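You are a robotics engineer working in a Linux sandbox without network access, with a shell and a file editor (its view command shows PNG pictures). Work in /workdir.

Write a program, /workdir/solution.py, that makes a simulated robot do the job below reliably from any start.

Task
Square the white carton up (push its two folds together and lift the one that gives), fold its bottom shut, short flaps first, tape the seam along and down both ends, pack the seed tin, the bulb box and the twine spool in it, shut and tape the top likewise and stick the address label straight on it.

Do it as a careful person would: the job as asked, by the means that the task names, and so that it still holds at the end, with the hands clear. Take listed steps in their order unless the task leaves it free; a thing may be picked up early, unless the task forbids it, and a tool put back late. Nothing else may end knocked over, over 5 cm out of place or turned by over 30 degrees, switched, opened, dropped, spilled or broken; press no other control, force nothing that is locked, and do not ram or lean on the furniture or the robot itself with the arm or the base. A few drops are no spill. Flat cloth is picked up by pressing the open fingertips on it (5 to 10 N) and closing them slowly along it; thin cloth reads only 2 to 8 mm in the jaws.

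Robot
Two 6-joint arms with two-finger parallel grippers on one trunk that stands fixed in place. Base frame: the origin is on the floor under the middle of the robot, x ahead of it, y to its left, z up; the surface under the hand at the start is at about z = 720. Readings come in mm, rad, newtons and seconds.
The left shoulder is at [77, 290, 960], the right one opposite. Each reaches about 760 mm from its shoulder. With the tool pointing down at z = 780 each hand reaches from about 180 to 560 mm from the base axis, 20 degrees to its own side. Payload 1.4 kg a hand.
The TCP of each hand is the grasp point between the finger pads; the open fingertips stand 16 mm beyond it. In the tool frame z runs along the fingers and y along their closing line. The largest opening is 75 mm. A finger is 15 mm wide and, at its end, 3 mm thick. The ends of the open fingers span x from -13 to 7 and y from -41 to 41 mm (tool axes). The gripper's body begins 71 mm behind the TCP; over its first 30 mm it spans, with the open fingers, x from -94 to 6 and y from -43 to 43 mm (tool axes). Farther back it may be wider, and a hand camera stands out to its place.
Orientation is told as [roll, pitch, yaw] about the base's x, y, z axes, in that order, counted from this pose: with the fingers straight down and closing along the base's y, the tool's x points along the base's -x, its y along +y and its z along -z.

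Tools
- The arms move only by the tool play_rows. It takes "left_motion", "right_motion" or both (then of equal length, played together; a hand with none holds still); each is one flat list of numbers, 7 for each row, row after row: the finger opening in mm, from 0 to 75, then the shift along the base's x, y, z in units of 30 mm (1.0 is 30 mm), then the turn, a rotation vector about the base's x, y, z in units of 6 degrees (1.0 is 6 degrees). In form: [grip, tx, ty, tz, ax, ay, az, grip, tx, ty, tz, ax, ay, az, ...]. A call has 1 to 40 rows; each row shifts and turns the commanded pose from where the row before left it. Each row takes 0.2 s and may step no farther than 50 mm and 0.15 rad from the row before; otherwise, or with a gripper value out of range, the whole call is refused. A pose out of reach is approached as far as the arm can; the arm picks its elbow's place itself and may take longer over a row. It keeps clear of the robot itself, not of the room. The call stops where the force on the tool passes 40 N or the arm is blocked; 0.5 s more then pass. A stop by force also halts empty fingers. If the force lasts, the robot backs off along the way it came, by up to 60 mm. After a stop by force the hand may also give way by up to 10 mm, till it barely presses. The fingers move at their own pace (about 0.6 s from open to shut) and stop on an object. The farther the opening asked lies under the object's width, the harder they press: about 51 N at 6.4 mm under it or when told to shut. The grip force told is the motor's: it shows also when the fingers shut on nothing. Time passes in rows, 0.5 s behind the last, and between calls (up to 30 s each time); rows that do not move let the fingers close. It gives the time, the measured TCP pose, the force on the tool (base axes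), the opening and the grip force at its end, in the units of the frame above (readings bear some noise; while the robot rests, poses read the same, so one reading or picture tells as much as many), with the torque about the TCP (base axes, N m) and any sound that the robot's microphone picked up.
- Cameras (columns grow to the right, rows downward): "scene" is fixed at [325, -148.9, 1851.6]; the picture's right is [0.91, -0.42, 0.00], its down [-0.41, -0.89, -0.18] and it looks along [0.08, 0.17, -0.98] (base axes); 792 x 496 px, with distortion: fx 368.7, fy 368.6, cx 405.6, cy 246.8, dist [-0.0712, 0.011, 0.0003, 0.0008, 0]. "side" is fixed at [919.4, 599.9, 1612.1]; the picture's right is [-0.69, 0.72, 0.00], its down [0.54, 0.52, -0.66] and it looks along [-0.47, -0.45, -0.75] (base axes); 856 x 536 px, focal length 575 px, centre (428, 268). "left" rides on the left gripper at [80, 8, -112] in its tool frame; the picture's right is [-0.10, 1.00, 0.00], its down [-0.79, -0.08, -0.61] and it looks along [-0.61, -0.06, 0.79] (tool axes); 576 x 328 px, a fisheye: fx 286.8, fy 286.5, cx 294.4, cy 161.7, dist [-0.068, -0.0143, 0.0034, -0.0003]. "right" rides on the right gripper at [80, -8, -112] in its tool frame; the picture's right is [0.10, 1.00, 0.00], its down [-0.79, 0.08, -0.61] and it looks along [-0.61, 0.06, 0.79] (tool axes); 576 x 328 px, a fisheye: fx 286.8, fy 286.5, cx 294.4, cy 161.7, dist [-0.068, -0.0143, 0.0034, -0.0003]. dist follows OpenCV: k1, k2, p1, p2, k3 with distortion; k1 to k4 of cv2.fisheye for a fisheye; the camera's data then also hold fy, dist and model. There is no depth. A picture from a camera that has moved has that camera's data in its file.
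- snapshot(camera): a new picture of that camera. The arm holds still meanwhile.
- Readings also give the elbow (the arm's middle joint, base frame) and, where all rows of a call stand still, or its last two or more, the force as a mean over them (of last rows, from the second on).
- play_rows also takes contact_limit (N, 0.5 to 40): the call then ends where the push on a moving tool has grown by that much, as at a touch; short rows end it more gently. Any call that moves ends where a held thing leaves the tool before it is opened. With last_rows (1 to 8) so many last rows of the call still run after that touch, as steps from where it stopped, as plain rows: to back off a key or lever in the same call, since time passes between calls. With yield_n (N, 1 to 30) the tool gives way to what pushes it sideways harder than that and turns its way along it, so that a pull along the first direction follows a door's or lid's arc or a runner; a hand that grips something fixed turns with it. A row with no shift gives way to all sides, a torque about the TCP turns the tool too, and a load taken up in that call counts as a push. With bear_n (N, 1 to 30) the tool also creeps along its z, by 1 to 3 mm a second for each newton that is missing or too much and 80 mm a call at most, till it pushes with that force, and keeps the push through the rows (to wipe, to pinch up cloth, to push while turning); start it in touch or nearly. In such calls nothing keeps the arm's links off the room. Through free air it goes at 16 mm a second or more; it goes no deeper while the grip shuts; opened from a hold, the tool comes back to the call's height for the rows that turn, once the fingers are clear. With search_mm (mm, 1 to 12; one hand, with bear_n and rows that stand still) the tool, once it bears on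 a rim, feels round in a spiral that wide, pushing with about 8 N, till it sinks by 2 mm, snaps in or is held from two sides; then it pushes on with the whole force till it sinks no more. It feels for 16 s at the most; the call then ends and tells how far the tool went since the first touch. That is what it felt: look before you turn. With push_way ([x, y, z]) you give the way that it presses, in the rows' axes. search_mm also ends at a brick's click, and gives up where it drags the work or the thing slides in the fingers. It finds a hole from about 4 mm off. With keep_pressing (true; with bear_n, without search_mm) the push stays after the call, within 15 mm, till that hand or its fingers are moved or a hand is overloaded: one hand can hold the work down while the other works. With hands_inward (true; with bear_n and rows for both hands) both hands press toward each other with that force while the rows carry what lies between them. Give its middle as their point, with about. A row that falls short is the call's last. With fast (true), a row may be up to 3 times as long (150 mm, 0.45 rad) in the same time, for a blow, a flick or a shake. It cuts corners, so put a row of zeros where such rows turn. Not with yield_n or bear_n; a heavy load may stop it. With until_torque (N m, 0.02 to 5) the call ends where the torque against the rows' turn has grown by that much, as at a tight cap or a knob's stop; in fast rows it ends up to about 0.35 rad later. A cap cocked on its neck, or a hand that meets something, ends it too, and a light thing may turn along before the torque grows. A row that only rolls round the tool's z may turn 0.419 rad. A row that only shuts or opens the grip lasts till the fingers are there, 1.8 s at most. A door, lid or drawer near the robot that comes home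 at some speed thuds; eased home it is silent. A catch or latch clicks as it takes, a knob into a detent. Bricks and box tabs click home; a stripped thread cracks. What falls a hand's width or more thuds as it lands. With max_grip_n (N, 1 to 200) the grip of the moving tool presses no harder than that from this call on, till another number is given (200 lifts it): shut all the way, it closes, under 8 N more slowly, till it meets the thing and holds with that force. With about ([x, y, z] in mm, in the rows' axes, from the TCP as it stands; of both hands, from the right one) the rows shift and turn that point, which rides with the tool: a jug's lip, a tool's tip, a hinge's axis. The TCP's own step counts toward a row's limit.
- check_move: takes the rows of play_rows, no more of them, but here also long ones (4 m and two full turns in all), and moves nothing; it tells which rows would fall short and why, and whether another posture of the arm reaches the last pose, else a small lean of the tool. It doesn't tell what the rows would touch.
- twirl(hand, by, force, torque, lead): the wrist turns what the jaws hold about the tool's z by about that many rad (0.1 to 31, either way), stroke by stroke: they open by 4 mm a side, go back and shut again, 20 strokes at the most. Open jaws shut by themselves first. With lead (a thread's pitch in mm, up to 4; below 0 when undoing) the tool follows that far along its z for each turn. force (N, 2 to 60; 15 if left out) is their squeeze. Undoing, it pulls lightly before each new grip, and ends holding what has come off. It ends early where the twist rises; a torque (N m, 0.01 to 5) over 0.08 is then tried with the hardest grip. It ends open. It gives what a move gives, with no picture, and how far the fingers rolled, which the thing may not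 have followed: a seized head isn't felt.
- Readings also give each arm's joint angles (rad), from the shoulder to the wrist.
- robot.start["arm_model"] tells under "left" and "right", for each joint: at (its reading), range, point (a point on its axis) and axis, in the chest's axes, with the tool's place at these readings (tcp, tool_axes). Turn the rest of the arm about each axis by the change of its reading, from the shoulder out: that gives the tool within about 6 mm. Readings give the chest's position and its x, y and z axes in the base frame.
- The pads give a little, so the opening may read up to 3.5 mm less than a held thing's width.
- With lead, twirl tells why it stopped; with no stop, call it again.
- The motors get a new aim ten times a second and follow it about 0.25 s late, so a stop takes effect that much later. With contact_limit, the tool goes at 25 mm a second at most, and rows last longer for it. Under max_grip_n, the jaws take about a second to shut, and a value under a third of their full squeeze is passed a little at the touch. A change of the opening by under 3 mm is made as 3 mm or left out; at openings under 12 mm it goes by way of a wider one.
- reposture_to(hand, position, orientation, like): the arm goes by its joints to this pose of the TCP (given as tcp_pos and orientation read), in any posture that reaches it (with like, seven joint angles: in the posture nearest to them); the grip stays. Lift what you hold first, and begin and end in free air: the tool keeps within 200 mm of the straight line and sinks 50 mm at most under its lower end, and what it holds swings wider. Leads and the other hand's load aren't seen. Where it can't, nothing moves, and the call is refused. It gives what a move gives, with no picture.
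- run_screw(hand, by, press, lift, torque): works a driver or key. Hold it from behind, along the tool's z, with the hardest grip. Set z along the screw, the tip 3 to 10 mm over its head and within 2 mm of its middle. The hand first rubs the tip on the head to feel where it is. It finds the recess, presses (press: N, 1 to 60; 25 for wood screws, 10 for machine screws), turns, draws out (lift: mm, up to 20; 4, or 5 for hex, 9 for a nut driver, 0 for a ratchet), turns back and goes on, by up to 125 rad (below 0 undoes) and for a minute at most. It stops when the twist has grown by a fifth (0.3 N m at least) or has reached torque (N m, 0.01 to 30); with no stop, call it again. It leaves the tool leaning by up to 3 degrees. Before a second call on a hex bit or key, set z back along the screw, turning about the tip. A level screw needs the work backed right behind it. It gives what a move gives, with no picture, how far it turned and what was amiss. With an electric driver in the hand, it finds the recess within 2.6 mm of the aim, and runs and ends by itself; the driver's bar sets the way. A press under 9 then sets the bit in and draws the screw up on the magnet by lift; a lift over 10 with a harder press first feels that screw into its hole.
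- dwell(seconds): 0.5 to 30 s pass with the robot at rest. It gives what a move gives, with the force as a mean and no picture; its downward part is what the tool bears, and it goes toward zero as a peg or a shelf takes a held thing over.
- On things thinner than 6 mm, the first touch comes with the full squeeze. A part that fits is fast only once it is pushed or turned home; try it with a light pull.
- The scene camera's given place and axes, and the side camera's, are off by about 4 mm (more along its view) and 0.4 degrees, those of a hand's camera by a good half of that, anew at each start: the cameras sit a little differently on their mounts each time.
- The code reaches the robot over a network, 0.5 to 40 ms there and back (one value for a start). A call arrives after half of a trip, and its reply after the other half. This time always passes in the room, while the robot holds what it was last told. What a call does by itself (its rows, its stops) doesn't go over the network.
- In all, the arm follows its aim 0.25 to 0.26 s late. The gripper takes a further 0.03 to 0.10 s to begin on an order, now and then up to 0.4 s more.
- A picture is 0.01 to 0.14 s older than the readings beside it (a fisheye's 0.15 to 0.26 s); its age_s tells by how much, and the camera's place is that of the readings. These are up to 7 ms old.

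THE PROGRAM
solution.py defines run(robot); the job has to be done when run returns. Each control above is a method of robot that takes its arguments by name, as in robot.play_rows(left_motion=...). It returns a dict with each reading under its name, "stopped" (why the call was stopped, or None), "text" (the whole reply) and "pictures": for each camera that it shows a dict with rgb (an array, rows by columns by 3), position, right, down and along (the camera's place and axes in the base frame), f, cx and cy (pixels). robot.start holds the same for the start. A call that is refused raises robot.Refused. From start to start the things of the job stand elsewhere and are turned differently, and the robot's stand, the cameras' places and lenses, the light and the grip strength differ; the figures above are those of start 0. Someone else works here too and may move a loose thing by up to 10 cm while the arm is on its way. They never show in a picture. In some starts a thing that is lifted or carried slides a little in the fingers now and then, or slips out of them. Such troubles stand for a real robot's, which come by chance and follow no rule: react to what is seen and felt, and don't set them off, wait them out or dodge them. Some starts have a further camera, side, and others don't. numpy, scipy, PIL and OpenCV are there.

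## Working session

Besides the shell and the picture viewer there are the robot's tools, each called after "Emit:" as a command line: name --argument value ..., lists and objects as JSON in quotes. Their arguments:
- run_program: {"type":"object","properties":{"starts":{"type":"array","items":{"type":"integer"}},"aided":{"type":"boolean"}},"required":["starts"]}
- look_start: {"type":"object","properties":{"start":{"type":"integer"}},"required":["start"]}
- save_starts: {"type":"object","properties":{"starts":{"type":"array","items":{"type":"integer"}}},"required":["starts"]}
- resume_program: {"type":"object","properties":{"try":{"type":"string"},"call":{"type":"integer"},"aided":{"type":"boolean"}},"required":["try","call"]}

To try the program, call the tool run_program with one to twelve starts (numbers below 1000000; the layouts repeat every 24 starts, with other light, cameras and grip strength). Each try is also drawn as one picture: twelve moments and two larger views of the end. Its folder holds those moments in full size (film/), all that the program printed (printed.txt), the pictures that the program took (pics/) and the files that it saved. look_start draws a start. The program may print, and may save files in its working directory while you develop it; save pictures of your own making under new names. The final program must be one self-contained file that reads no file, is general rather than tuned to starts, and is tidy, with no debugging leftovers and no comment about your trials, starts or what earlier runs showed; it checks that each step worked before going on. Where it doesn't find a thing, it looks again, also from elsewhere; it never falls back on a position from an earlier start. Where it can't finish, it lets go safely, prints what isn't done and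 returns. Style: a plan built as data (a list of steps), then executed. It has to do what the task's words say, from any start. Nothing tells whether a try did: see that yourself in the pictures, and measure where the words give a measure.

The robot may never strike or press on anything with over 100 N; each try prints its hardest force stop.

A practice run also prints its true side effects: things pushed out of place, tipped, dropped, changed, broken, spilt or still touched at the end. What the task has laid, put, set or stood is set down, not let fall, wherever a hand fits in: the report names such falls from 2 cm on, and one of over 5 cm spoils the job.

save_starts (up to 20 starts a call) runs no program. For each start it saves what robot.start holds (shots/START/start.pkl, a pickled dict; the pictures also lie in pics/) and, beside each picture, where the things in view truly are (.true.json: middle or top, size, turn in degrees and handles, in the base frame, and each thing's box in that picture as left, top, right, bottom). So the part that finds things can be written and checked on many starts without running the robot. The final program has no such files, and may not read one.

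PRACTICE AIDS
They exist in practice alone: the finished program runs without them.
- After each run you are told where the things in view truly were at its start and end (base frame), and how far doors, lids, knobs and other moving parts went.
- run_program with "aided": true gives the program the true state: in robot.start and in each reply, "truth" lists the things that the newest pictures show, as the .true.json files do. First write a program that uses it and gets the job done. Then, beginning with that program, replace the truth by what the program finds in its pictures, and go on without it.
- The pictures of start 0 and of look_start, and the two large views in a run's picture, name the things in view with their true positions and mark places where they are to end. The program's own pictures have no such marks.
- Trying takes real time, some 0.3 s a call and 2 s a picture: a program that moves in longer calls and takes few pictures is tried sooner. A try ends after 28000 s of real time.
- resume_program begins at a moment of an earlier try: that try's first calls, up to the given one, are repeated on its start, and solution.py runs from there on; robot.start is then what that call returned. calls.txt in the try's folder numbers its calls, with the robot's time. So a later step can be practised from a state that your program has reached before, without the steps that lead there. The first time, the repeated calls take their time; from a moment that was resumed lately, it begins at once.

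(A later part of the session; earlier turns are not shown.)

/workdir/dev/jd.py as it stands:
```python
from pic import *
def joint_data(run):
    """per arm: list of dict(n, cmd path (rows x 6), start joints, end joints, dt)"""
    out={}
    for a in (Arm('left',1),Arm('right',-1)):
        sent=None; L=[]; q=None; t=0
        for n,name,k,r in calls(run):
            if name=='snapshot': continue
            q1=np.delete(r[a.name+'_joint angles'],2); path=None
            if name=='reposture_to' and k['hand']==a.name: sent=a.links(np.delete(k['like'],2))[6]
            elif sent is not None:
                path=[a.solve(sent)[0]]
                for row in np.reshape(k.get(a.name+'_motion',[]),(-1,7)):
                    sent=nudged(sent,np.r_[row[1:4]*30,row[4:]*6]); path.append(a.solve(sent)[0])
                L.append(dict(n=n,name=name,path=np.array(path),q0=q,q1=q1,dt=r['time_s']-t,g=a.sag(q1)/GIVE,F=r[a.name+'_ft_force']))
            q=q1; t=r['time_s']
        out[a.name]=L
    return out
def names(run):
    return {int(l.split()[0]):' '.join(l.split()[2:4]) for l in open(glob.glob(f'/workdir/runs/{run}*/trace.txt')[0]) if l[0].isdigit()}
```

Emit:
run_program --starts '[0,3,9,10,13,22]' --aided true

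```text
start 0: the program ran to its end; ended at 524 s after 238 calls; force stops 0; side effects: none; picture: runs/081_start0/film.png
truly, at the start (base frame, mm): white carton middle [476.0, 57.0, 722.0], turned -87.0 degrees; seed tin middle [485.0, -249.0, 734.0], turned 23.0 degrees; white carton inside top [432.0, 54.0, 798.0], turned -87.0 degrees; bulb box middle [499.0, -374.0, 740.0], turned 75.0 degrees; twine spool middle [468.0, 494.0, 740.0], turned 86.0 degrees; address label middle [682.0, -255.0, 795.0], turned -96.0 degrees; white carton back bottom flap middle [395.0, -98.0, 731.0], turned to 0.0 degrees (shut 90.0, open 0.0); white carton back wall middle [484.0, -93.0, 731.0], turned to 178.0 degrees (shut 90.0, open 0.0); white carton left bottom flap middle [390.0, 82.0, 728.0], turned to 0.0 degrees (shut 90.0, open 0.0); white carton front bottom flap middle [388.0, 52.0, 722.0], turned to 0.0 degrees (shut 90.0, open 0.0); white carton back top flap middle [572.0, -89.0, 731.0], turned to 0.0 degrees (shut 90.0, open 0.0); white carton left wall middle [475.0, 87.0, 728.0], turned to 2.0 degrees (shut 90.0, open 0.0); white carton left top flap middle [560.0, 91.0, 728.0], turned to 0.0 degrees (shut 90.0, open 0.0); white carton front top flap middle [565.0, 61.0, 722.0], turned to 0.0 degrees (shut 90.0, open 0.0); label feeder middle [708.0, -258.0, 757.0], turned -96.0 degrees; red tape gun middle [597.0, 334.0, 749.0], turned 7.0 degrees
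truly, at the end (base frame, mm): white carton middle [339.0, -31.0, 846.0], turned -130.0 degrees; seed tin middle [394.0, -329.0, 734.0], turned -91.0 degrees; white carton inside top [398.0, -80.0, 891.0], turned -130.0 degrees; bulb box middle [499.0, -374.0, 740.0], turned 75.0 degrees; twine spool middle [468.0, 494.0, 740.0], turned 86.0 degrees; address label middle [682.0, -255.0, 795.0], turned -96.0 degrees; white carton right wall middle [326.0, -165.0, 846.0], turned to 86.3 degrees (shut 90.0, open 0.0); white carton right bottom flap middle [349.0, -142.0, 913.0], turned to 58.9 degrees (shut 90.0, open 0.0); red tape gun middle [559.0, 543.0, 749.0], turned -44.0 degrees
truly, parts that move: white carton back bottom flap turns from 90 (shut) to 0 (open) degrees: 0 at the start, -1.5 to 1.6 on the way, -1.4 at the end; white carton back wall turns from 90 (shut) to 0 (open) degrees: 178 at the start, 45 to 178 on the way, 93.7 at the end; white carton left bottom flap turns from 90 (shut) to 0 (open) degrees: 0 at the start, -0.4 to 46.1 on the way, 23.8 at the end; white carton front bottom flap turns from 90 (shut) to 0 (open) degrees: 0 at the start, -1.5 to 0.4 on the way, -1.4 at the end; white carton back top flap turns from 90 (shut) to 0 (open) degrees: 0 at the start, 0 to 1.5 on the way, 1 at the end; white carton left wall turns from 90 (shut) to 0 (open) degrees: 2 at the start, 2 to 135 on the way, 86.3 at the end; white carton left top flap turns from 90 (shut) to 0 (open) degrees: 0 at the start, 0 to 0 on the way, -0 at the end; white carton front top flap turns from 90 (shut) to 0 (open) degrees: 0 at the start, 0 to 5.1 on the way, 0.2 at the end
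Trying to square the carton up: the fingers missed the rim of the lower layer.
Trying to fold the short bottom flaps: the flaps spring up too far.
Trying to fold the short bottom flaps: the flaps spring up too far.
EXC 10 the flaps spring up too far

start 3: the program ran to its end; ended at 516 s after 217 calls; force stops 0; side effects: none; picture: runs/081_start3/film.png
truly, at the start (base frame, mm): seed tin middle [460.0, -340.0, 734.0], turned 32.0 degrees; white carton inside top [474.0, 19.0, 798.0], turned -97.0 degrees; bulb box middle [483.0, -466.0, 740.0], turned -84.0 degrees; twine spool middle [425.0, 387.0, 740.0], turned -47.0 degrees; address label middle [655.0, -378.0, 795.0], turned -118.0 degrees; white carton right bottom flap middle [411.0, -155.0, 724.0], turned to -0.0 degrees (shut 90.0, open 0.0); white carton back bottom flap middle [411.0, -124.0, 731.0], turned to 0.0 degrees (shut 90.0, open 0.0); white carton right wall middle [495.0, -166.0, 724.0], turned to 2.0 degrees (shut 90.0, open 0.0); white carton back wall middle [499.0, -136.0, 731.0], turned to 178.0 degrees (shut 90.0, open 0.0); white carton right top flap middle [579.0, -177.0, 724.0], turned to -0.0 degrees (shut 90.0, open 0.0); white carton back top flap middle [587.0, -147.0, 731.0], turned to 0.0 degrees (shut 90.0, open 0.0); white carton front bottom flap middle [430.0, 24.0, 722.0], turned to 0.0 degrees (shut 90.0, open 0.0); white carton left bottom flap middle [438.0, 54.0, 728.0], turned to 0.0 degrees (shut 90.0, open 0.0); label feeder middle [678.0, -391.0, 757.0], turned -118.0 degrees; white carton left wall middle [522.0, 43.0, 728.0], turned to 2.0 degrees (shut 90.0, open 0.0); white carton front top flap middle [607.0, 1.0, 722.0],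 turned to 0.0 degrees (shut 90.0, open 0.0)
truly, at the end (base frame, mm): seed tin middle [460.0, -340.0, 734.0], turned 32.0 degrees; white carton inside top [394.0, 155.0, 888.0], turned -88.0 degrees; bulb box middle [483.0, -466.0, 740.0], turned -84.0 degrees; twine spool middle [425.0, 387.0, 740.0], turned -47.0 degrees; address label middle [655.0, -378.0, 795.0], turned -118.0 degrees; white carton left wall middle [392.0, 262.0, 844.0], turned to 90.1 degrees (shut 90.0, open 0.0); white carton left bottom flap middle [392.0, 224.0, 895.0], turned to 82.6 degrees (shut 90.0, open 0.0); white carton front bottom flap middle [322.0, 153.0, 930.0], turned to 10.4 degrees (shut 90.0, open 0.0); white carton left top flap middle [395.0, 262.0, 759.0], turned to 0.0 degrees (shut 90.0, open 0.0); red tape gun middle [500.0, 479.0, 749.0], turned -44.0 degrees; white carton back bottom flap middle [455.0, 157.0, 932.0], turned to 20.7 degrees (shut 90.0, open 0.0)
truly, parts that move: white carton right bottom flap turns from 90 (shut) to 0 (open) degrees: -0 at the start, -0.1 to 109.6 on the way, 81.5 at the end; white carton back bottom flap turns from 90 (shut) to 0 (open) degrees: 0 at the start, -1.6 to 60 on the way, 20.7 at the end; white carton right wall turns from 90 (shut) to 0 (open) degrees: 2 at the start, 2 to 135 on the way, 90.1 at the end; white carton back wall turns from 90 (shut) to 0 (open) degrees: 178 at the start, 45 to 178 on the way, 89.9 at the end; white carton right top flap turns from 90 (shut) to 0 (open) degrees: -0 at the start, -0 to 0.1 on the way, 0.1 at the end; white carton back top flap turns from 90 (shut) to 0 (open) degrees: 0 at the start, 0 to 7.1 on the way, 1 at the end; white carton front bottom flap turns from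 90 (shut) to 0 (open) degrees: 0 at the start, -1.7 to 25.6 on the way, 10.4 at the end; white carton left bottom flap turns from 90 (shut) to 0 (open) degrees: 0 at the start, -0.6 to 106.3 on the way, 82.6 at the end
Trying to fold the long bottom flaps: the left long flap took no crease.
Trying to fold the long bottom flaps: the left long flap took no crease.
EXC 12 the left long flap took no crease

start 9: the program ran to its end; ended at 721 s after 299 calls; force stops 0; side effects: none; picture: runs/081_start9/film.png
truly, at the start (base frame, mm): white carton middle [463.0, 48.0, 722.0], turned -80.0 degrees; seed tin middle [467.0, -377.0, 734.0], turned -94.0 degrees; white carton inside top [419.0, 40.0, 798.0], turned -80.0 degrees; bulb box middle [556.0, -482.0, 740.0], turned -179.0 degrees; twine spool middle [499.0, 547.0, 740.0], turned 79.0 degrees; address label middle [635.0, -251.0, 795.0], turned -99.0 degrees; red tape gun middle [598.0, 292.0, 749.0], turned 7.0 degrees
truly, at the end (base frame, mm): white carton middle [391.0, 80.0, 846.0], turned -109.0 degrees; seed tin middle [467.0, -377.0, 734.0], turned -94.0 degrees; white carton inside top [463.0, 56.0, 891.0], turned -109.0 degrees; bulb box middle [489.0, -498.0, 740.0], turned 180.0 degrees; twine spool middle [499.0, 547.0, 740.0], turned 79.0 degrees; address label middle [635.0, -251.0, 795.0], turned -99.0 degrees; red tape gun middle [415.0, 471.0, 749.0], turned -73.0 degrees
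truly, parts that move: white carton left wall turns from 90 (shut) to 0 (open) degrees: 2 at the start, 2 to 135 on the way, 89.9 at the end; white carton left top flap turns from 90 (shut) to 0 (open) degrees: 0 at the start, 0 to 0 on the way, 0 at the end; white carton front top flap turns from 90 (shut) to 0 (open) degrees: 0 at the start, -0.5 to 3.6 on the way, 1.2 at the end; white carton left bottom flap turns from 90 (shut) to 0 (open) degrees: 0 at the start, -0.1 to 103.3 on the way, 90 at the end; white carton front bottom flap turns from 90 (shut) to 0 (open) degrees: 0 at the start, -1.5 to 90.3 on the way, 90.3 at the end; white carton back wall turns from 90 (shut) to 0 (open) degrees: 178 at the start, 45 to 178 on the way, 90.1 at the end; white carton back top flap turns from 90 (shut) to 0 (open) degrees: 0 at the start, -0.7 to 6.9 on the way, 0.5 at the end; white carton back bottom flap turns from 90 (shut) to 0 (open) degrees: 0 at the start, -2.3 to 90.3 on the way, 90.3 at the end
Trying to fold the long bottom flaps: the left long flap took no crease.
Trying to tape the bottom: the right hand cannot reach [516. -30. 917.].
Trying to tape the bottom: the right hand cannot reach [504. -28. 917.].
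EXC 13 the right hand cannot reach [504. -28. 917.]

start 10: the program ran to its end; ended at 372 s after 182 calls; force stops 0; side effects: none; picture: runs/081_start10/film.png
truly, at the start (base frame, mm): white carton middle [455.0, 11.0, 722.0], turned 9.0 degrees; seed tin middle [441.0, -344.0, 734.0], turned -172.0 degrees; white carton inside top [461.0, -33.0, 798.0], turned 9.0 degrees; bulb box middle [530.0, -476.0, 740.0], turned 168.0 degrees; twine spool middle [412.0, 457.0, 740.0], turned -125.0 degrees; address label middle [489.0, -203.0, 795.0], turned -99.0 degrees; white carton left top flap middle [412.0, 91.0, 728.0], turned to 0.0 degrees (shut 90.0, open 0.0); white carton front top flap middle [442.0, 99.0, 722.0], turned to 0.0 degrees (shut 90.0, open 0.0); white carton left wall middle [425.0, 7.0, 728.0], turned to 2.0 degrees (shut 90.0, open 0.0); label feeder middle [515.0, -207.0, 757.0], turned -99.0 degrees; white carton left bottom flap middle [438.0, -77.0, 728.0], turned to 0.0 degrees (shut 90.0, open 0.0); white carton front bottom flap middle [468.0, -77.0, 722.0], turned to 0.0 degrees (shut 90.0, open 0.0); white carton back top flap middle [590.0, 121.0, 731.0], turned to 0.0 degrees (shut 90.0, open 0.0); white carton back wall middle [603.0, 33.0, 731.0], turned to 178.0 degrees (shut 90.0, open 0.0); red tape gun middle [542.0, 273.0, 749.0], turned 18.0 degrees; white carton back bottom flap middle [616.0, -55.0, 731.0], turned to 0.0 degrees (shut 90.0, open 0.0)
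truly, at the end (base frame, mm): white carton middle [457.0, 139.0, 846.0], turned -69.0 degrees; seed tin middle [441.0, -344.0, 734.0], turned -172.0 degrees; white carton inside top [529.0, 167.0, 891.0], turned -69.0 degrees; bulb box middle [476.0, -476.0, 740.0], turned 91.0 degrees; twine spool middle [412.0, 457.0, 740.0], turned -125.0 degrees; address label middle [489.0, -203.0, 795.0], turned -99.0 degrees; white carton left bottom flap middle [494.0, 255.0, 931.0], turned to -1.5 degrees (shut 90.0, open 0.0); white carton left wall middle [494.0, 254.0, 846.0], turned to 80.2 degrees (shut 90.0, open 0.0); red tape gun middle [548.0, 516.0, 749.0], turned -44.0 degrees
truly, parts that move: white carton left top flap turns from 90 (shut) to 0 (open) degrees: 0 at the start, 0 to 0.4 on the way, 0.3 at the end; white carton front top flap turns from 90 (shut) to 0 (open) degrees: 0 at the start, 0 to 8.6 on the way, 0.6 at the end; white carton left wall turns from 90 (shut) to 0 (open) degrees: 2 at the start, 2 to 135 on the way, 80.2 at the end; white carton left bottom flap turns from 90 (shut) to 0 (open) degrees: 0 at the start, -1.5 to 1.2 on the way, -1.5 at the end; white carton front bottom flap turns from 90 (shut) to 0 (open) degrees: 0 at the start, 0 to 0.3 on the way, 0.3 at the end; white carton back top flap turns from 90 (shut) to 0 (open) degrees: 0 at the start, 0 to 6 on the way, 1.8 at the end; white carton back wall turns from 90 (shut) to 0 (open) degrees: 178 at the start, 45 to 178 on the way, 99.5 at the end; white carton back bottom flap turns from 90 (shut) to 0 (open) degrees: 0 at the start, -3.7 to 1.5 on the way, -1.7 at the end
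Trying to stand it bottom up: a move was stopped (out of reach).
Trying to stand it bottom up: the left hand cannot reach [471. 120. 957.].
EXC 8 the left hand cannot reach [471. 120. 957.]

start 13: the program ran to its end; ended at 535 s after 213 calls; force stops 0; side effects: none; picture: runs/081_start13/film.png
truly, at the start (base frame, mm): white carton middle [403.0, 0.0, 722.0], turned -92.0 degrees; seed tin middle [359.0, -512.0, 734.0], turned -133.0 degrees; white carton inside top [358.0, 2.0, 798.0], turned -92.0 degrees; bulb box middle [345.0, -626.0, 740.0], turned 168.0 degrees; twine spool middle [380.0, 401.0, 740.0], turned 134.0 degrees; address label middle [553.0, -380.0, 795.0], turned -79.0 degrees; red tape gun middle [442.0, 209.0, 749.0], turned 9.0 degrees; white carton left wall middle [404.0, 31.0, 728.0], turned to 2.0 degrees (shut 90.0, open 0.0); white carton left bottom flap middle [319.0, 33.0, 728.0], turned to 0.0 degrees (shut 90.0, open 0.0)
truly, at the end (base frame, mm): white carton middle [470.0, 62.0, 846.0], turned -122.0 degrees; seed tin middle [359.0, -512.0, 734.0], turned -133.0 degrees; white carton inside top [535.0, 22.0, 891.0], turned -122.0 degrees; bulb box middle [345.0, -626.0, 740.0], turned 168.0 degrees; twine spool middle [380.0, 401.0, 740.0], turned 134.0 degrees; address label middle [553.0, -380.0, 795.0], turned -79.0 degrees; red tape gun middle [447.0, 500.0, 749.0], turned -29.0 degrees
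truly, parts that move: white carton left wall turns from 90 (shut) to 0 (open) degrees: 2 at the start, 2 to 135 on the way, 88.2 at the end; white carton left bottom flap turns from 90 (shut) to 0 (open) degrees: 0 at the start, 0 to 100.2 on the way, 83.6 at the end; white carton left top flap turns from 90 (shut) to 0 (open) degrees: 0 at the start, 0 to 0.1 on the way, 0.1 at the end; white carton front top flap turns from 90 (shut) to 0 (open) degrees: 0 at the start, -12.2 to 6.3 on the way, -0.1 at the end; white carton front bottom flap turns from 90 (shut) to 0 (open) degrees: 0 at the start, -1.7 to 29 on the way, 9.5 at the end; white carton back wall turns from 90 (shut) to 0 (open) degrees: 178 at the start, 45 to 178 on the way, 91.8 at the end; white carton back top flap turns from 90 (shut) to 0 (open) degrees: 0 at the start, 0 to 19.1 on the way, 6.1 at the end; white carton back bottom flap turns from 90 (shut) to 0 (open) degrees: 0 at the start, -1.5 to 61.1 on the way, 38.1 at the end
Trying to fold the long bottom flaps: the flaps spring up too far.
Trying to fold the long bottom flaps: the flaps spring up too far.
EXC 12 the flaps spring up too far

start 22: the program ran to its end; ended at 525 s after 225 calls; force stops 0; side effects: none; picture: runs/081_start22/film.png
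truly, at the start (base frame, mm): white carton middle [510.0, 6.0, 722.0], turned -120.0 degrees; seed tin middle [417.0, -321.0, 734.0], turned -76.0 degrees; white carton inside top [472.0, 28.0, 798.0], turned -120.0 degrees; bulb box middle [399.0, -470.0, 740.0], turned -121.0 degrees; twine spool middle [445.0, 415.0, 740.0], turned 30.0 degrees; address label middle [599.0, -338.0, 795.0], turned -64.0 degrees; white carton right bottom flap middle [347.0, -108.0, 724.0], turned to -0.0 degrees (shut 90.0, open 0.0); white carton right wall middle [421.0, -150.0, 724.0], turned to 2.0 degrees (shut 90.0, open 0.0); white carton back bottom flap middle [359.0, -80.0, 731.0], turned to 0.0 degrees (shut 90.0, open 0.0); white carton back wall middle [436.0, -124.0, 731.0], turned to 178.0 degrees (shut 90.0, open 0.0); white carton right top flap middle [495.0, -192.0, 724.0], turned to -0.0 degrees (shut 90.0, open 0.0); white carton back top flap middle [513.0, -168.0, 731.0], turned to 0.0 degrees (shut 90.0, open 0.0); white carton front bottom flap middle [433.0, 50.0, 722.0], turned to 0.0 degrees (shut 90.0, open 0.0); label feeder middle [622.0, -327.0, 757.0], turned -64.0 degrees; red tape gun middle [593.0, 272.0, 749.0], turned -9.0 degrees; white carton left bottom flap middle [452.0, 75.0, 728.0], turned to 0.0 degrees (shut 90.0, open 0.0)
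truly, at the end (base frame, mm): white carton middle [412.0, -157.0, 858.0], turned -119.0 degrees; seed tin middle [400.0, -338.0, 734.0], turned -57.0 degrees; white carton inside top [482.0, -190.0, 902.0], turned -119.0 degrees; bulb box middle [399.0, -470.0, 740.0], turned -121.0 degrees; twine spool middle [445.0, 415.0, 740.0], turned 30.0 degrees; address label middle [599.0, -338.0, 795.0], turned -64.0 degrees; white carton right wall middle [428.0, -287.0, 870.0], turned to 89.9 degrees (shut 90.0, open 0.0); white carton right bottom flap middle [449.0, -249.0, 917.0], turned to 81.9 degrees (shut 90.0, open 0.0); white carton right top flap middle [423.0, -295.0, 786.0], turned to 0.9 degrees (shut 90.0, open 0.0); white carton front bottom flap middle [423.0, -151.0, 945.0], turned to 9.6 degrees (shut 90.0, open 0.0)
truly, parts that move: white carton right bottom flap turns from 90 (shut) to 0 (open) degrees: -0 at the start, -0.6 to 111.2 on the way, 81.9 at the end; white carton right wall turns from 90 (shut) to 0 (open) degrees: 2 at the start, 2 to 135 on the way, 89.9 at the end; white carton back bottom flap turns from 90 (shut) to 0 (open) degrees: 0 at the start, -1.5 to 61.3 on the way, 20.1 at the end; white carton back wall turns from 90 (shut) to 0 (open) degrees: 178 at the start, 45 to 178 on the way, 90.1 at the end; white carton right top flap turns from 90 (shut) to 0 (open) degrees: -0 at the start, -0 to 0.9 on the way, 0.9 at the end; white carton back top flap turns from 90 (shut) to 0 (open) degrees: 0 at the start, 0 to 7 on the way, 1.4 at the end; white carton front bottom flap turns from 90 (shut) to 0 (open) degrees: 0 at the start, -3.2 to 24.3 on the way, 9.6 at the end; white carton left bottom flap turns from 90 (shut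) to 0 (open) degrees: 0 at the start, -0.6 to 107.3 on the way, 81.8 at the end
Trying to fold the long bottom flaps: the carton is not to be seen.
Trying to fold the long bottom flaps: the carton is not to be seen.
EXC 12 the carton is not to be seen
```

```bash
cd /workdir; for s in 0 3 9 13 22; do echo "##### $s"; sed -n '/== step 10/,$p' runs/081_start$s/log.txt | grep -v "^.*see \[" | sed 's/ carton//; s/inside//; s/ [0-9]*s\]/]/; s/\[[0-9]*, [0-9]*\] |/|/' | dev/sq | awk -F'|' '{k=substr($1,6)} k!=p{print} {p=k}' | cut -c1-110; done
```

```text
##### 0
[220] == step 10 fold the short bottom flaps
[221] [489 15] 47.4 c 86 [19 -1 23 1] | [493 25 891] y-133.0
[226] [439 -37] 44.9 c 88 [24 -4 61 2] | [441 -29 891] y-135.0
[226] TROUBLE the flaps spring up too far ['press_short_flaps:1521', 'press_flaps:1518']
[229] [440 -39] 44.9 c 88 [24 -5 62 3] | [441 -29 891] y-135.0
[234] [404 -81] 50.0 c 88 [26 -6 61 3] | [403 -72 891] y-130.0 rb=59 rw=86
[234] TROUBLE the flaps spring up too far ['press_short_flaps:1521', 'press_flaps:1518']
[236] EXC Failed(Failed('the flaps spring up too far')) ['attempt:1799']
##### 3
[158] == step 10 fold the short bottom flaps
[159] [483 20] 47.0 c 87 [20 1 22 0] | [487 23 891] y-132.0
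[164] [482 23] 48.1 c 86 [56 -1 56 -2] | [485 25 891] y-132.0
[165] == step 11 tuck the short bottom flaps in
[166] [482 23] 48.1 c 87 [56 -1 56 -2] | [485 25 891] y-132.0
[184] [483 26] 48.5 c 86 [89 1 86 -3] | bw=93 [488 27 891] y-131.0 lb=92 lw=87 rb=93 rw=87
[194] [479 28] 49.5 c 88 [82 -2 84 27] | [480 30 891] y-130.0
[195] == step 12 fold the long bottom flaps
[196] [479 28] 49.5 c 88 [82 -2 84 27] | [480 30 891] y-130.0
[203] [436 127] 50.1 c 90 [83 6 78 19] | fb=6 [437 128 891] y-130.0 lb=81
[203] TROUBLE the left long flap took no crease ['fold_long_flaps:1559']
[206] [436 127] 50.1 c 90 [83 6 78 19] | fb=6 [437 128 891] y-130.0 lb=81
[213] [395 146] 90.9 c 92 [83 9 63 23] | bb=21 fb=10 [396 149 888] y-88.0 lb=83
[213] TROUBLE the left long flap took no crease ['fold_long_flaps:1559']
[215] EXC Failed(Failed('the left long flap took no crease')) ['attempt:1799']
##### 9
[176] == step 10 fold the short bottom flaps
[177] [487 21] 47.7 c 84 [17 1 25 -2] | [495 28 891] y-132.0
[182] [482 26] 48.8 c 87 [51 0 61 -3] | [487 29 891] y-131.0
[183] == step 11 tuck the short bottom flaps in
[184] [482 26] 48.8 c 87 [51 0 61 -3] | [487 29 891] y-131.0
[202] [482 26] 48.8 c 87 [86 0 86 -3] | bw=92 [483 25 891] y-130.0 lb=97 lw=88 rb=96 rw=88
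[212] [473 28] 49.7 c 89 [79 0 78 25] | [476 28 891] y-131.0
[213] == step 12 fold the long bottom flaps
[214] [473 28] 49.7 c 89 [79 0 78 25] | [476 28 891] y-131.0
[221] [467 49] 73.1 c 89 [79 13 82 20] | [469 48 891] y-107.0
[221] TROUBLE the left long flap took no crease ['fold_long_flaps:1559']
[224] [467 49] 73.1 c 89 [79 13 82 20] | [469 48 891] y-107.0
[231] [462 54] 76.1 c 90 [80 30 81 20] | [464 52 891] y-104.0
[232] [463 53] 76.1 c 91 [81 28 81 21] | [464 52 891] y-104.0
[237] [466 51] 74.0 c 90 [80 46 80 43] | [466 51 891] y-106.0
[238] == step 13 tape the bottom
[246] [467 52] 73.6 c 90 [80 46 80 43] | [466 51 891] y-106.0 lb=86
[250] [466 53] 73.6 c 90 [80 90 80 90] | [466 51 891] y-107.0
[268] TROUBLE the right hand cannot reach [516 -30 917] ['tape:1642', 'whole_strip:1605', 'touch:610', 'move:5
[286] [457 57] 71.5 c 88 [76 90 80 90] | [457 57 891] y-109.0
[287] TROUBLE the right hand cannot reach [504 -28 917] ['tape:1642', 'whole_strip:1605', 'touch:610', 'move:5
[297] EXC Failed(Failed('the right hand cannot reach [504 -28 917]')) ['attempt:1799']
##### 13
[145] == step 10 fold the short bottom flaps
[146] [486 11] 47.6 c 86 [19 -1 22 1] | [490 18 891] y-132.0
[151] [480 15] 49.5 c 86 [50 -1 67 -1] | [484 19 891] y-131.0
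[152] == step 11 tuck the short bottom flaps in
[153] [480 15] 49.5 c 86 [50 -1 67 -1] | [484 19 891] y-131.0
[174] [480 16] 51.0 c 89 [86 -2 86 0] | bw=92 [483 21 891] y-129.0 lb=92 lw=88 rb=93 rw=88
[184] [478 19] 50.1 c 87 [83 -2 85 27] | [479 21 891] y-130.0
[185] == step 12 fold the long bottom flaps
[186] [478 19] 50.1 c 87 [83 -2 82 27] | [479 21 891] y-130.0
[193] [466 43] 72.0 c 89 [80 22 81 13] | [478 42 891] y-108.0
[194] [475 42] 72.4 c 88 [86 14 78 20] | [478 42 891] y-108.0
[199] [493 30] 64.0 c 90 [84 40 78 16] | [522 18 891] y-116.0
[199] TROUBLE the flaps spring up too far ['fold_long_flaps:1560', 'press_flaps:1518']
[202] [493 30] 64.0 c 91 [84 40 76 16] | [522 18 891] y-116.0
[209] [507 22] 58.4 c 91 [81 38 76 16] | [536 10 891] y-122.0
[209] TROUBLE the flaps spring up too far ['fold_long_flaps:1560', 'press_flaps:1518']
[211] EXC Failed(Failed('the flaps spring up too far')) ['attempt:1799']
##### 22
[148] == step 10 fold the short bottom flaps
[149] [488 22] 47.6 c 86 [21 -1 21 0] | [490 26 891] y-132.0
[154] [486 27] 48.7 c 88 [55 -4 57 1] | [486 33 891] y-131.0
[155] == step 11 tuck the short bottom flaps in
[156] [486 27] 48.7 c 88 [55 -4 57 1] | [486 33 891] y-131.0
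[177] [482 19] 50.0 c 88 [89 -6 86 4] | bw=93 [479 27 891] y-130.0 lb=94 lw=87 rb=94 rw=87
[187] [474 25] 49.8 c 90 [82 -4 78 30] | [473 29 891] y-130.0
[188] == step 12 fold the long bottom flaps
[189] [474 25] 49.8 c 90 [82 -4 72 30] | [473 29 891] y-130.0
[202] TROUBLE the is not to be seen ['fold_long_flaps:1558', 'see_carton:1052', 'search:1039']
[216] TROUBLE the is not to be seen ['fold_long_flaps:1555', 'see_carton:1052', 'search:1039']
[223] EXC Failed(Failed('the is not to be seen')) ['attempt:1799']
```

```bash
cd /workdir; cat > dev/tr <<'EOF'
#!/bin/bash
# tr run a b
awk -v a=$2 -v b=$3 '/^[0-9]/{n=$1} n>=a&&n<=b' /workdir/runs/$1*/trace.txt | sed 's/^\([0-9]*\) [0-9]*s /\1 /' | /workdir/dev/sq
EOF
chmod +x dev/tr; dev/tr 079_start9 183 187; echo; dev/tr 081_start3 197 201; echo; dev/tr 081_start9 215 219; echo; dev/tr 081_start22 190 194; echo; dev/tr 081_start0 222 224;  dev/tr 081_start3 160 162; dev/tr 081_start13 147 149
```

```text
183 roll_flap 8 r [305 -39 971] lag[-1 -1 4] w40
184 roll_flap 9 r [356 22 936] lag[1 3 9] w40
185 roll_flap 10 r [359 24 940] lag[-1 1 4] w3
186 roll_flap 12 r [393 0 915] lag[0 -3 -2] w3
187 roll_flap 13 r [343 -69 968] lag[-3 0 -8] w22

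197 roll_flap 8 r [321 -38 974] lag[-2 0 2] w40
198 roll_flap 9 r [376 24 944] lag[-1 2 0] w40
199 roll_flap 10 r [377 26 946] lag[-2 0 -1] w3
200 roll_flap 12 r [450 -14 973] lag[-39 9 -60] w4
201 roll_flap 13 r [359 -67 964] lag[-3 -2 -4] w22

215 roll_flap 8 r [314 -41 972] lag[0 1 3] w40
216 roll_flap 9 r [371 22 946] lag[-2 2 -1] w40
217 roll_flap 10 r [373 25 950] lag[-3 -1 -5] w3
218 roll_flap 12 r [439 -8 968] lag[-35 3 -55] w3
219 roll_flap 13 r [352 -68 963] lag[-2 -2 -2] w22

190 roll_flap 8 r [312 -41 974] lag[-1 -1 1] w40
191 roll_flap 9 r [369 21 944] lag[-2 1 1] w40
192 roll_flap 10 r [371 23 946] lag[-3 -1 -2] w3
193 roll_flap 12 r [443 -16 971] lag[-38 6 -58] w3
194 roll_flap 13 r [352 -72 958] lag[-2 -2 2] w22

222 press_flaps 17 l [563 94 998] lag[-2 -1 -5] w0 r [415 -64 995] lag[1 0 -2] w0
223 press_flaps 18 l [547 78 880] lag[-22 -18 0] w0 r [439 -41 871] lag[12 10 10] w0
224 press_flaps 19 l [542 74 988] lag[-3 -1 -5] w0 r [441 -41 993] lag[-3 -2 -10] w0
160 press_flaps 17 l [555 98 995] lag[0 0 -2] w0 r [412 -55 996] lag[-2 -2 -3] w0
161 press_flaps 18 l [527 70 883] lag[-7 -6 -3] w0 r [445 -27 881] lag[0 3 -1] w0
162 press_flaps 19 l [537 77 990] lag[-3 1 -7] w0 r [437 -33 992] lag[-6 -4 -9] w0
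147 press_flaps 17 l [560 86 994] lag[-2 4 -1] w0 r [411 -66 993] lag[3 -2 0] w0
148 press_flaps 18 l [531 62 887] lag[-8 -5 -6] w0 r [446 -36 879] lag[3 1 2] w0
149 press_flaps 19 l [543 68 993] lag[-7 1 -10] w0 r [439 -45 990] lag[-3 -3 -7] w0
```

```bash
cd /workdir; sed -n '/== step 6/,$p' runs/081_start10/log.txt | W=330 dev/sq; dev/tr 081_start10 160 182; grep -h "touch" runs/081_start*/log.txt | tr '\n' ' '; for s in 0 3 9 10 13 22; do echo; echo -n "$s: "; grep -E "pin_down (9|10) " runs/081_start$s/trace.txt | dev/sq | awk '{printf "%s ", $6" "$7" "$8" "$9" "$10" "$11; if($4==10) printf "; "}' | sed 's/lag//g'; done
```

```text
[107 159s] == step 6 slide the flat carton to its place
[127 223s] == step 7 square the carton up
[128 223s] flat
[130 234s] touch -0.1
[150 275s] carton [557 159] 76.1 c 79 [0 -2 -1 3] [70, 70, 54, 18, 28, -1, 13, 2] | inside [521 185 799] y-104.0
[151 292s] == step 8 stand it bottom up
[152 292s] carton [557 159] 76.1 c 79 [1 3 -1 3] [70, 70] | inside [521 185 799] y-104.0
[164 337s] TEXT ["right hand out of reach, approached as far as the arm can: row 1 (row 1: the arm can't take that pose from this posture; short by 0.0 mm and 0.052 rad)"]
[166 338s] TROUBLE a move was stopped (out of reach) ['stand_up:1442', 'release_short_flaps:1422', 'move:557']
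[174 349s] carton [474 13] 91.5 c 88 [0 0 -1 1] [74, 74] | inside [476 17 891] y-88.0
[175 361s] TROUBLE the left hand cannot reach [471 120 957] ['stand_up:1435', 'grip_short_flaps:1403', 'move:549', 'rows:586', '<genexpr>:586', 'follow:483', 'leg:470']
[180 372s] EXC Failed(Failed('the left hand cannot reach [471 120 957]')) ['attempt:1799']
160 stand_up 13 r [429 -12 930] lag[-2 0 2] w25
161 stand_up 14 r [432 -13 937] lag[-5 1 -5] w3
162 stand_up 15 l [465 122 959] lag[-8 -5 -9] w3 r [465 -94 956] lag[-8 -2 -6] w3
163 release_short_flaps 3 l [464 121 956] lag[-7 -4 -14] w3 r [464 -94 953] lag[-7 -3 -10] w3
 ["right hand out of reach, approached as far as the arm can: row 1 (row 1: the arm can't take that pose from this posture; short by 0.0 mm and 0.052 rad)"]
169 recover 8 l [459 120 944] lag[-1 -2 0] w70
170 recover 9 l [443 120 1011] lag[-4 -2 -1] w70
171 recover 8 r [464 -96 954] lag[0 1 0] w70
172 recover 9 r [447 -97 1020] lag[-4 1 0] w70
173 recover 13 l [229 541 996] lag[-1 1 1] w70 r [219 -529 993] lag[-1 -1 0] w70
175 grip_short_flaps 1 l [536 106 899] lag[-5 1 -5] w40 r [521 -82 897] lag[-1 -3 -2] w40
178 recover 8 l [541 106 908] lag[-5 -1 -8] w60
179 recover 8 r [524 -83 900] lag[-4 1 -3] w60
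180 recover 13 l [230 539 996] lag[-2 2 1] w60 r [220 -527 994] lag[-2 -2 -1] w60
[116 194s] touch 0.3 [162 272s] touch -0.6 [130 234s] touch -0.1 [91 153s] touch 0.3 [94 152s] touch 1.2 [99 161s] touch -1.3 [122 209s] touch -0.1 [268 655s] TROUBLE the right hand cannot reach [516. -30. 917.] ['tape:1642', 'whole_strip:1605', 'touch:610', 'move:549', 'rows:586', '<genexpr>:586', 'follow:483', 'leg:470'] [287 700s] TROUBLE the right hand cannot reach [504. -28. 917.] ['tape:1642', 'whole_strip:1605', 'touch:610', 'move:549', 'rows:586', '<genexpr>:586', 'follow:483', 'leg:470'] 
0: [407 90 727] [1 -1 1] [404 88 721] [6 1 2] ; [407 88 729] [1 1 -1] [404 86 721] [5 2 2] ; [408 87 729] [0 1 0] [403 85 721] [6 3 2] ; [407 87 729] [1 1 1] [401 86 719] [9 2 4] ; [407 88 732] [1 1 -1] [400 88 718] [9 0 5] ; [411 91 726] [3 1 1] [408 88 721] [7 3 1] ; 
3: [411 83 725] [3 -1 1] [409 83 720] [6 -1 1] ; 
9: [417 126 725] [2 -2 2] [416 126 722] [5 -2 1] ; 
10: [441 188 726] [3 1 1] [440 188 723] [5 1 0] ; 
13: [410 101 725] [4 -1 2] [408 99 722] [7 1 1] ; 
22: [415 96 726] [3 -1 2] [413 96 723] [6 0 1] ; 
```

```bash
cd /workdir/dev; cat > t3.py <<'EOF'
from jd import *
D=joint_data('081_start10'); N=names('081_start10')
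for d in D['right']:
    if 162<=d['n']<=164:
        print(d['n'],len(d['path'])-1,round(d['dt'],1),'cmd',np.degrees(d['path'][[0,1,-1]]).ravel(),'q',np.degrees(d['q1']),d['F'])
EOF
python3 t3.py | ./sq; cd ..; for s in 0 3 9 10 13 22; do grep -E "stand_up 15" runs/081_start$s/trace.txt | dev/sq; done;  dev/tr 081_start10 153 160
```

```text
162 16 3.7 cmd [55.1 13.2 113.5 5.8 141.9 40.9 54.6 13.2 111.1 8.6 139.8 41.2 28.9 28.1 71.9 61 98.3 28] q [29.3 26.6 73.4 58.6 100.2 29] [-5.9, -4.3, -3.6]
163 3 1.1 cmd [28.9 28.1 71.9 61 98.3 28 28.9 28.1 74.5 59.1 98.2 28 28.9 27.6 76.2 57.5 98.2 28] q [29.2 26.6 74.1 58.1 99.8 28.8] [3.6, 3.0, 8.4]
164 6 2.0 cmd [28.9 27.6 76.2 57.5 98.2 28 28.9 27.6 76.2 57.5 98.2 28 26 18.5 77 61.8 88.6 25] q [29.3 26.5 74.1 58.1 100.1 28.8] [-0.2, -0.3, -0.6]
193 370s stand_up 15 l [461 119 954] lag[-4 -2 -4] w3 r [463 -97 955] lag[-6 0 -5] w3
131 261s stand_up 15 l [461 117 956] lag[-4 -1 -6] w3 r [465 -96 955] lag[-8 -1 -5] w3
149 306s stand_up 15 l [461 118 955] lag[-4 -2 -5] w3 r [460 -97 952] lag[-3 0 -2] w3
162 334s stand_up 15 l [465 122 959] lag[-8 -5 -9] w3 r [465 -94 956] lag[-8 -2 -6] w3
118 248s stand_up 15 l [464 119 955] lag[-7 -3 -5] w3 r [466 -95 956] lag[-9 -1 -6] w3
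121 246s stand_up 15 l [464 118 957] lag[-6 -2 -7] w3 r [463 -96 954] lag[-6 -1 -4] w3
154 grip_short_flaps 1 l [446 292 814] lag[1 1 -2] w40 r [396 83 804] lag[0 2 8] w40
155 grip_short_flaps 2 l [487 285 790] lag[2 2 -1] w40 r [437 86 791] lag[1 -6 -2] w40
156 grip_short_flaps 3 l [488 287 789] lag[1 0 0] w3 r [438 82 790] lag[0 -1 -1] w3
157 stand_up 10 l [453 202 937] lag[-2 -2 -5] w3 r [433 -11 938] lag[-6 0 -6] w3
158 stand_up 13 l [451 202 931] lag[0 -2 1] w25
159 stand_up 14 l [456 202 939] lag[-4 -2 -7] w3
160 stand_up 13 r [429 -12 930] lag[-2 0 2] w25
```

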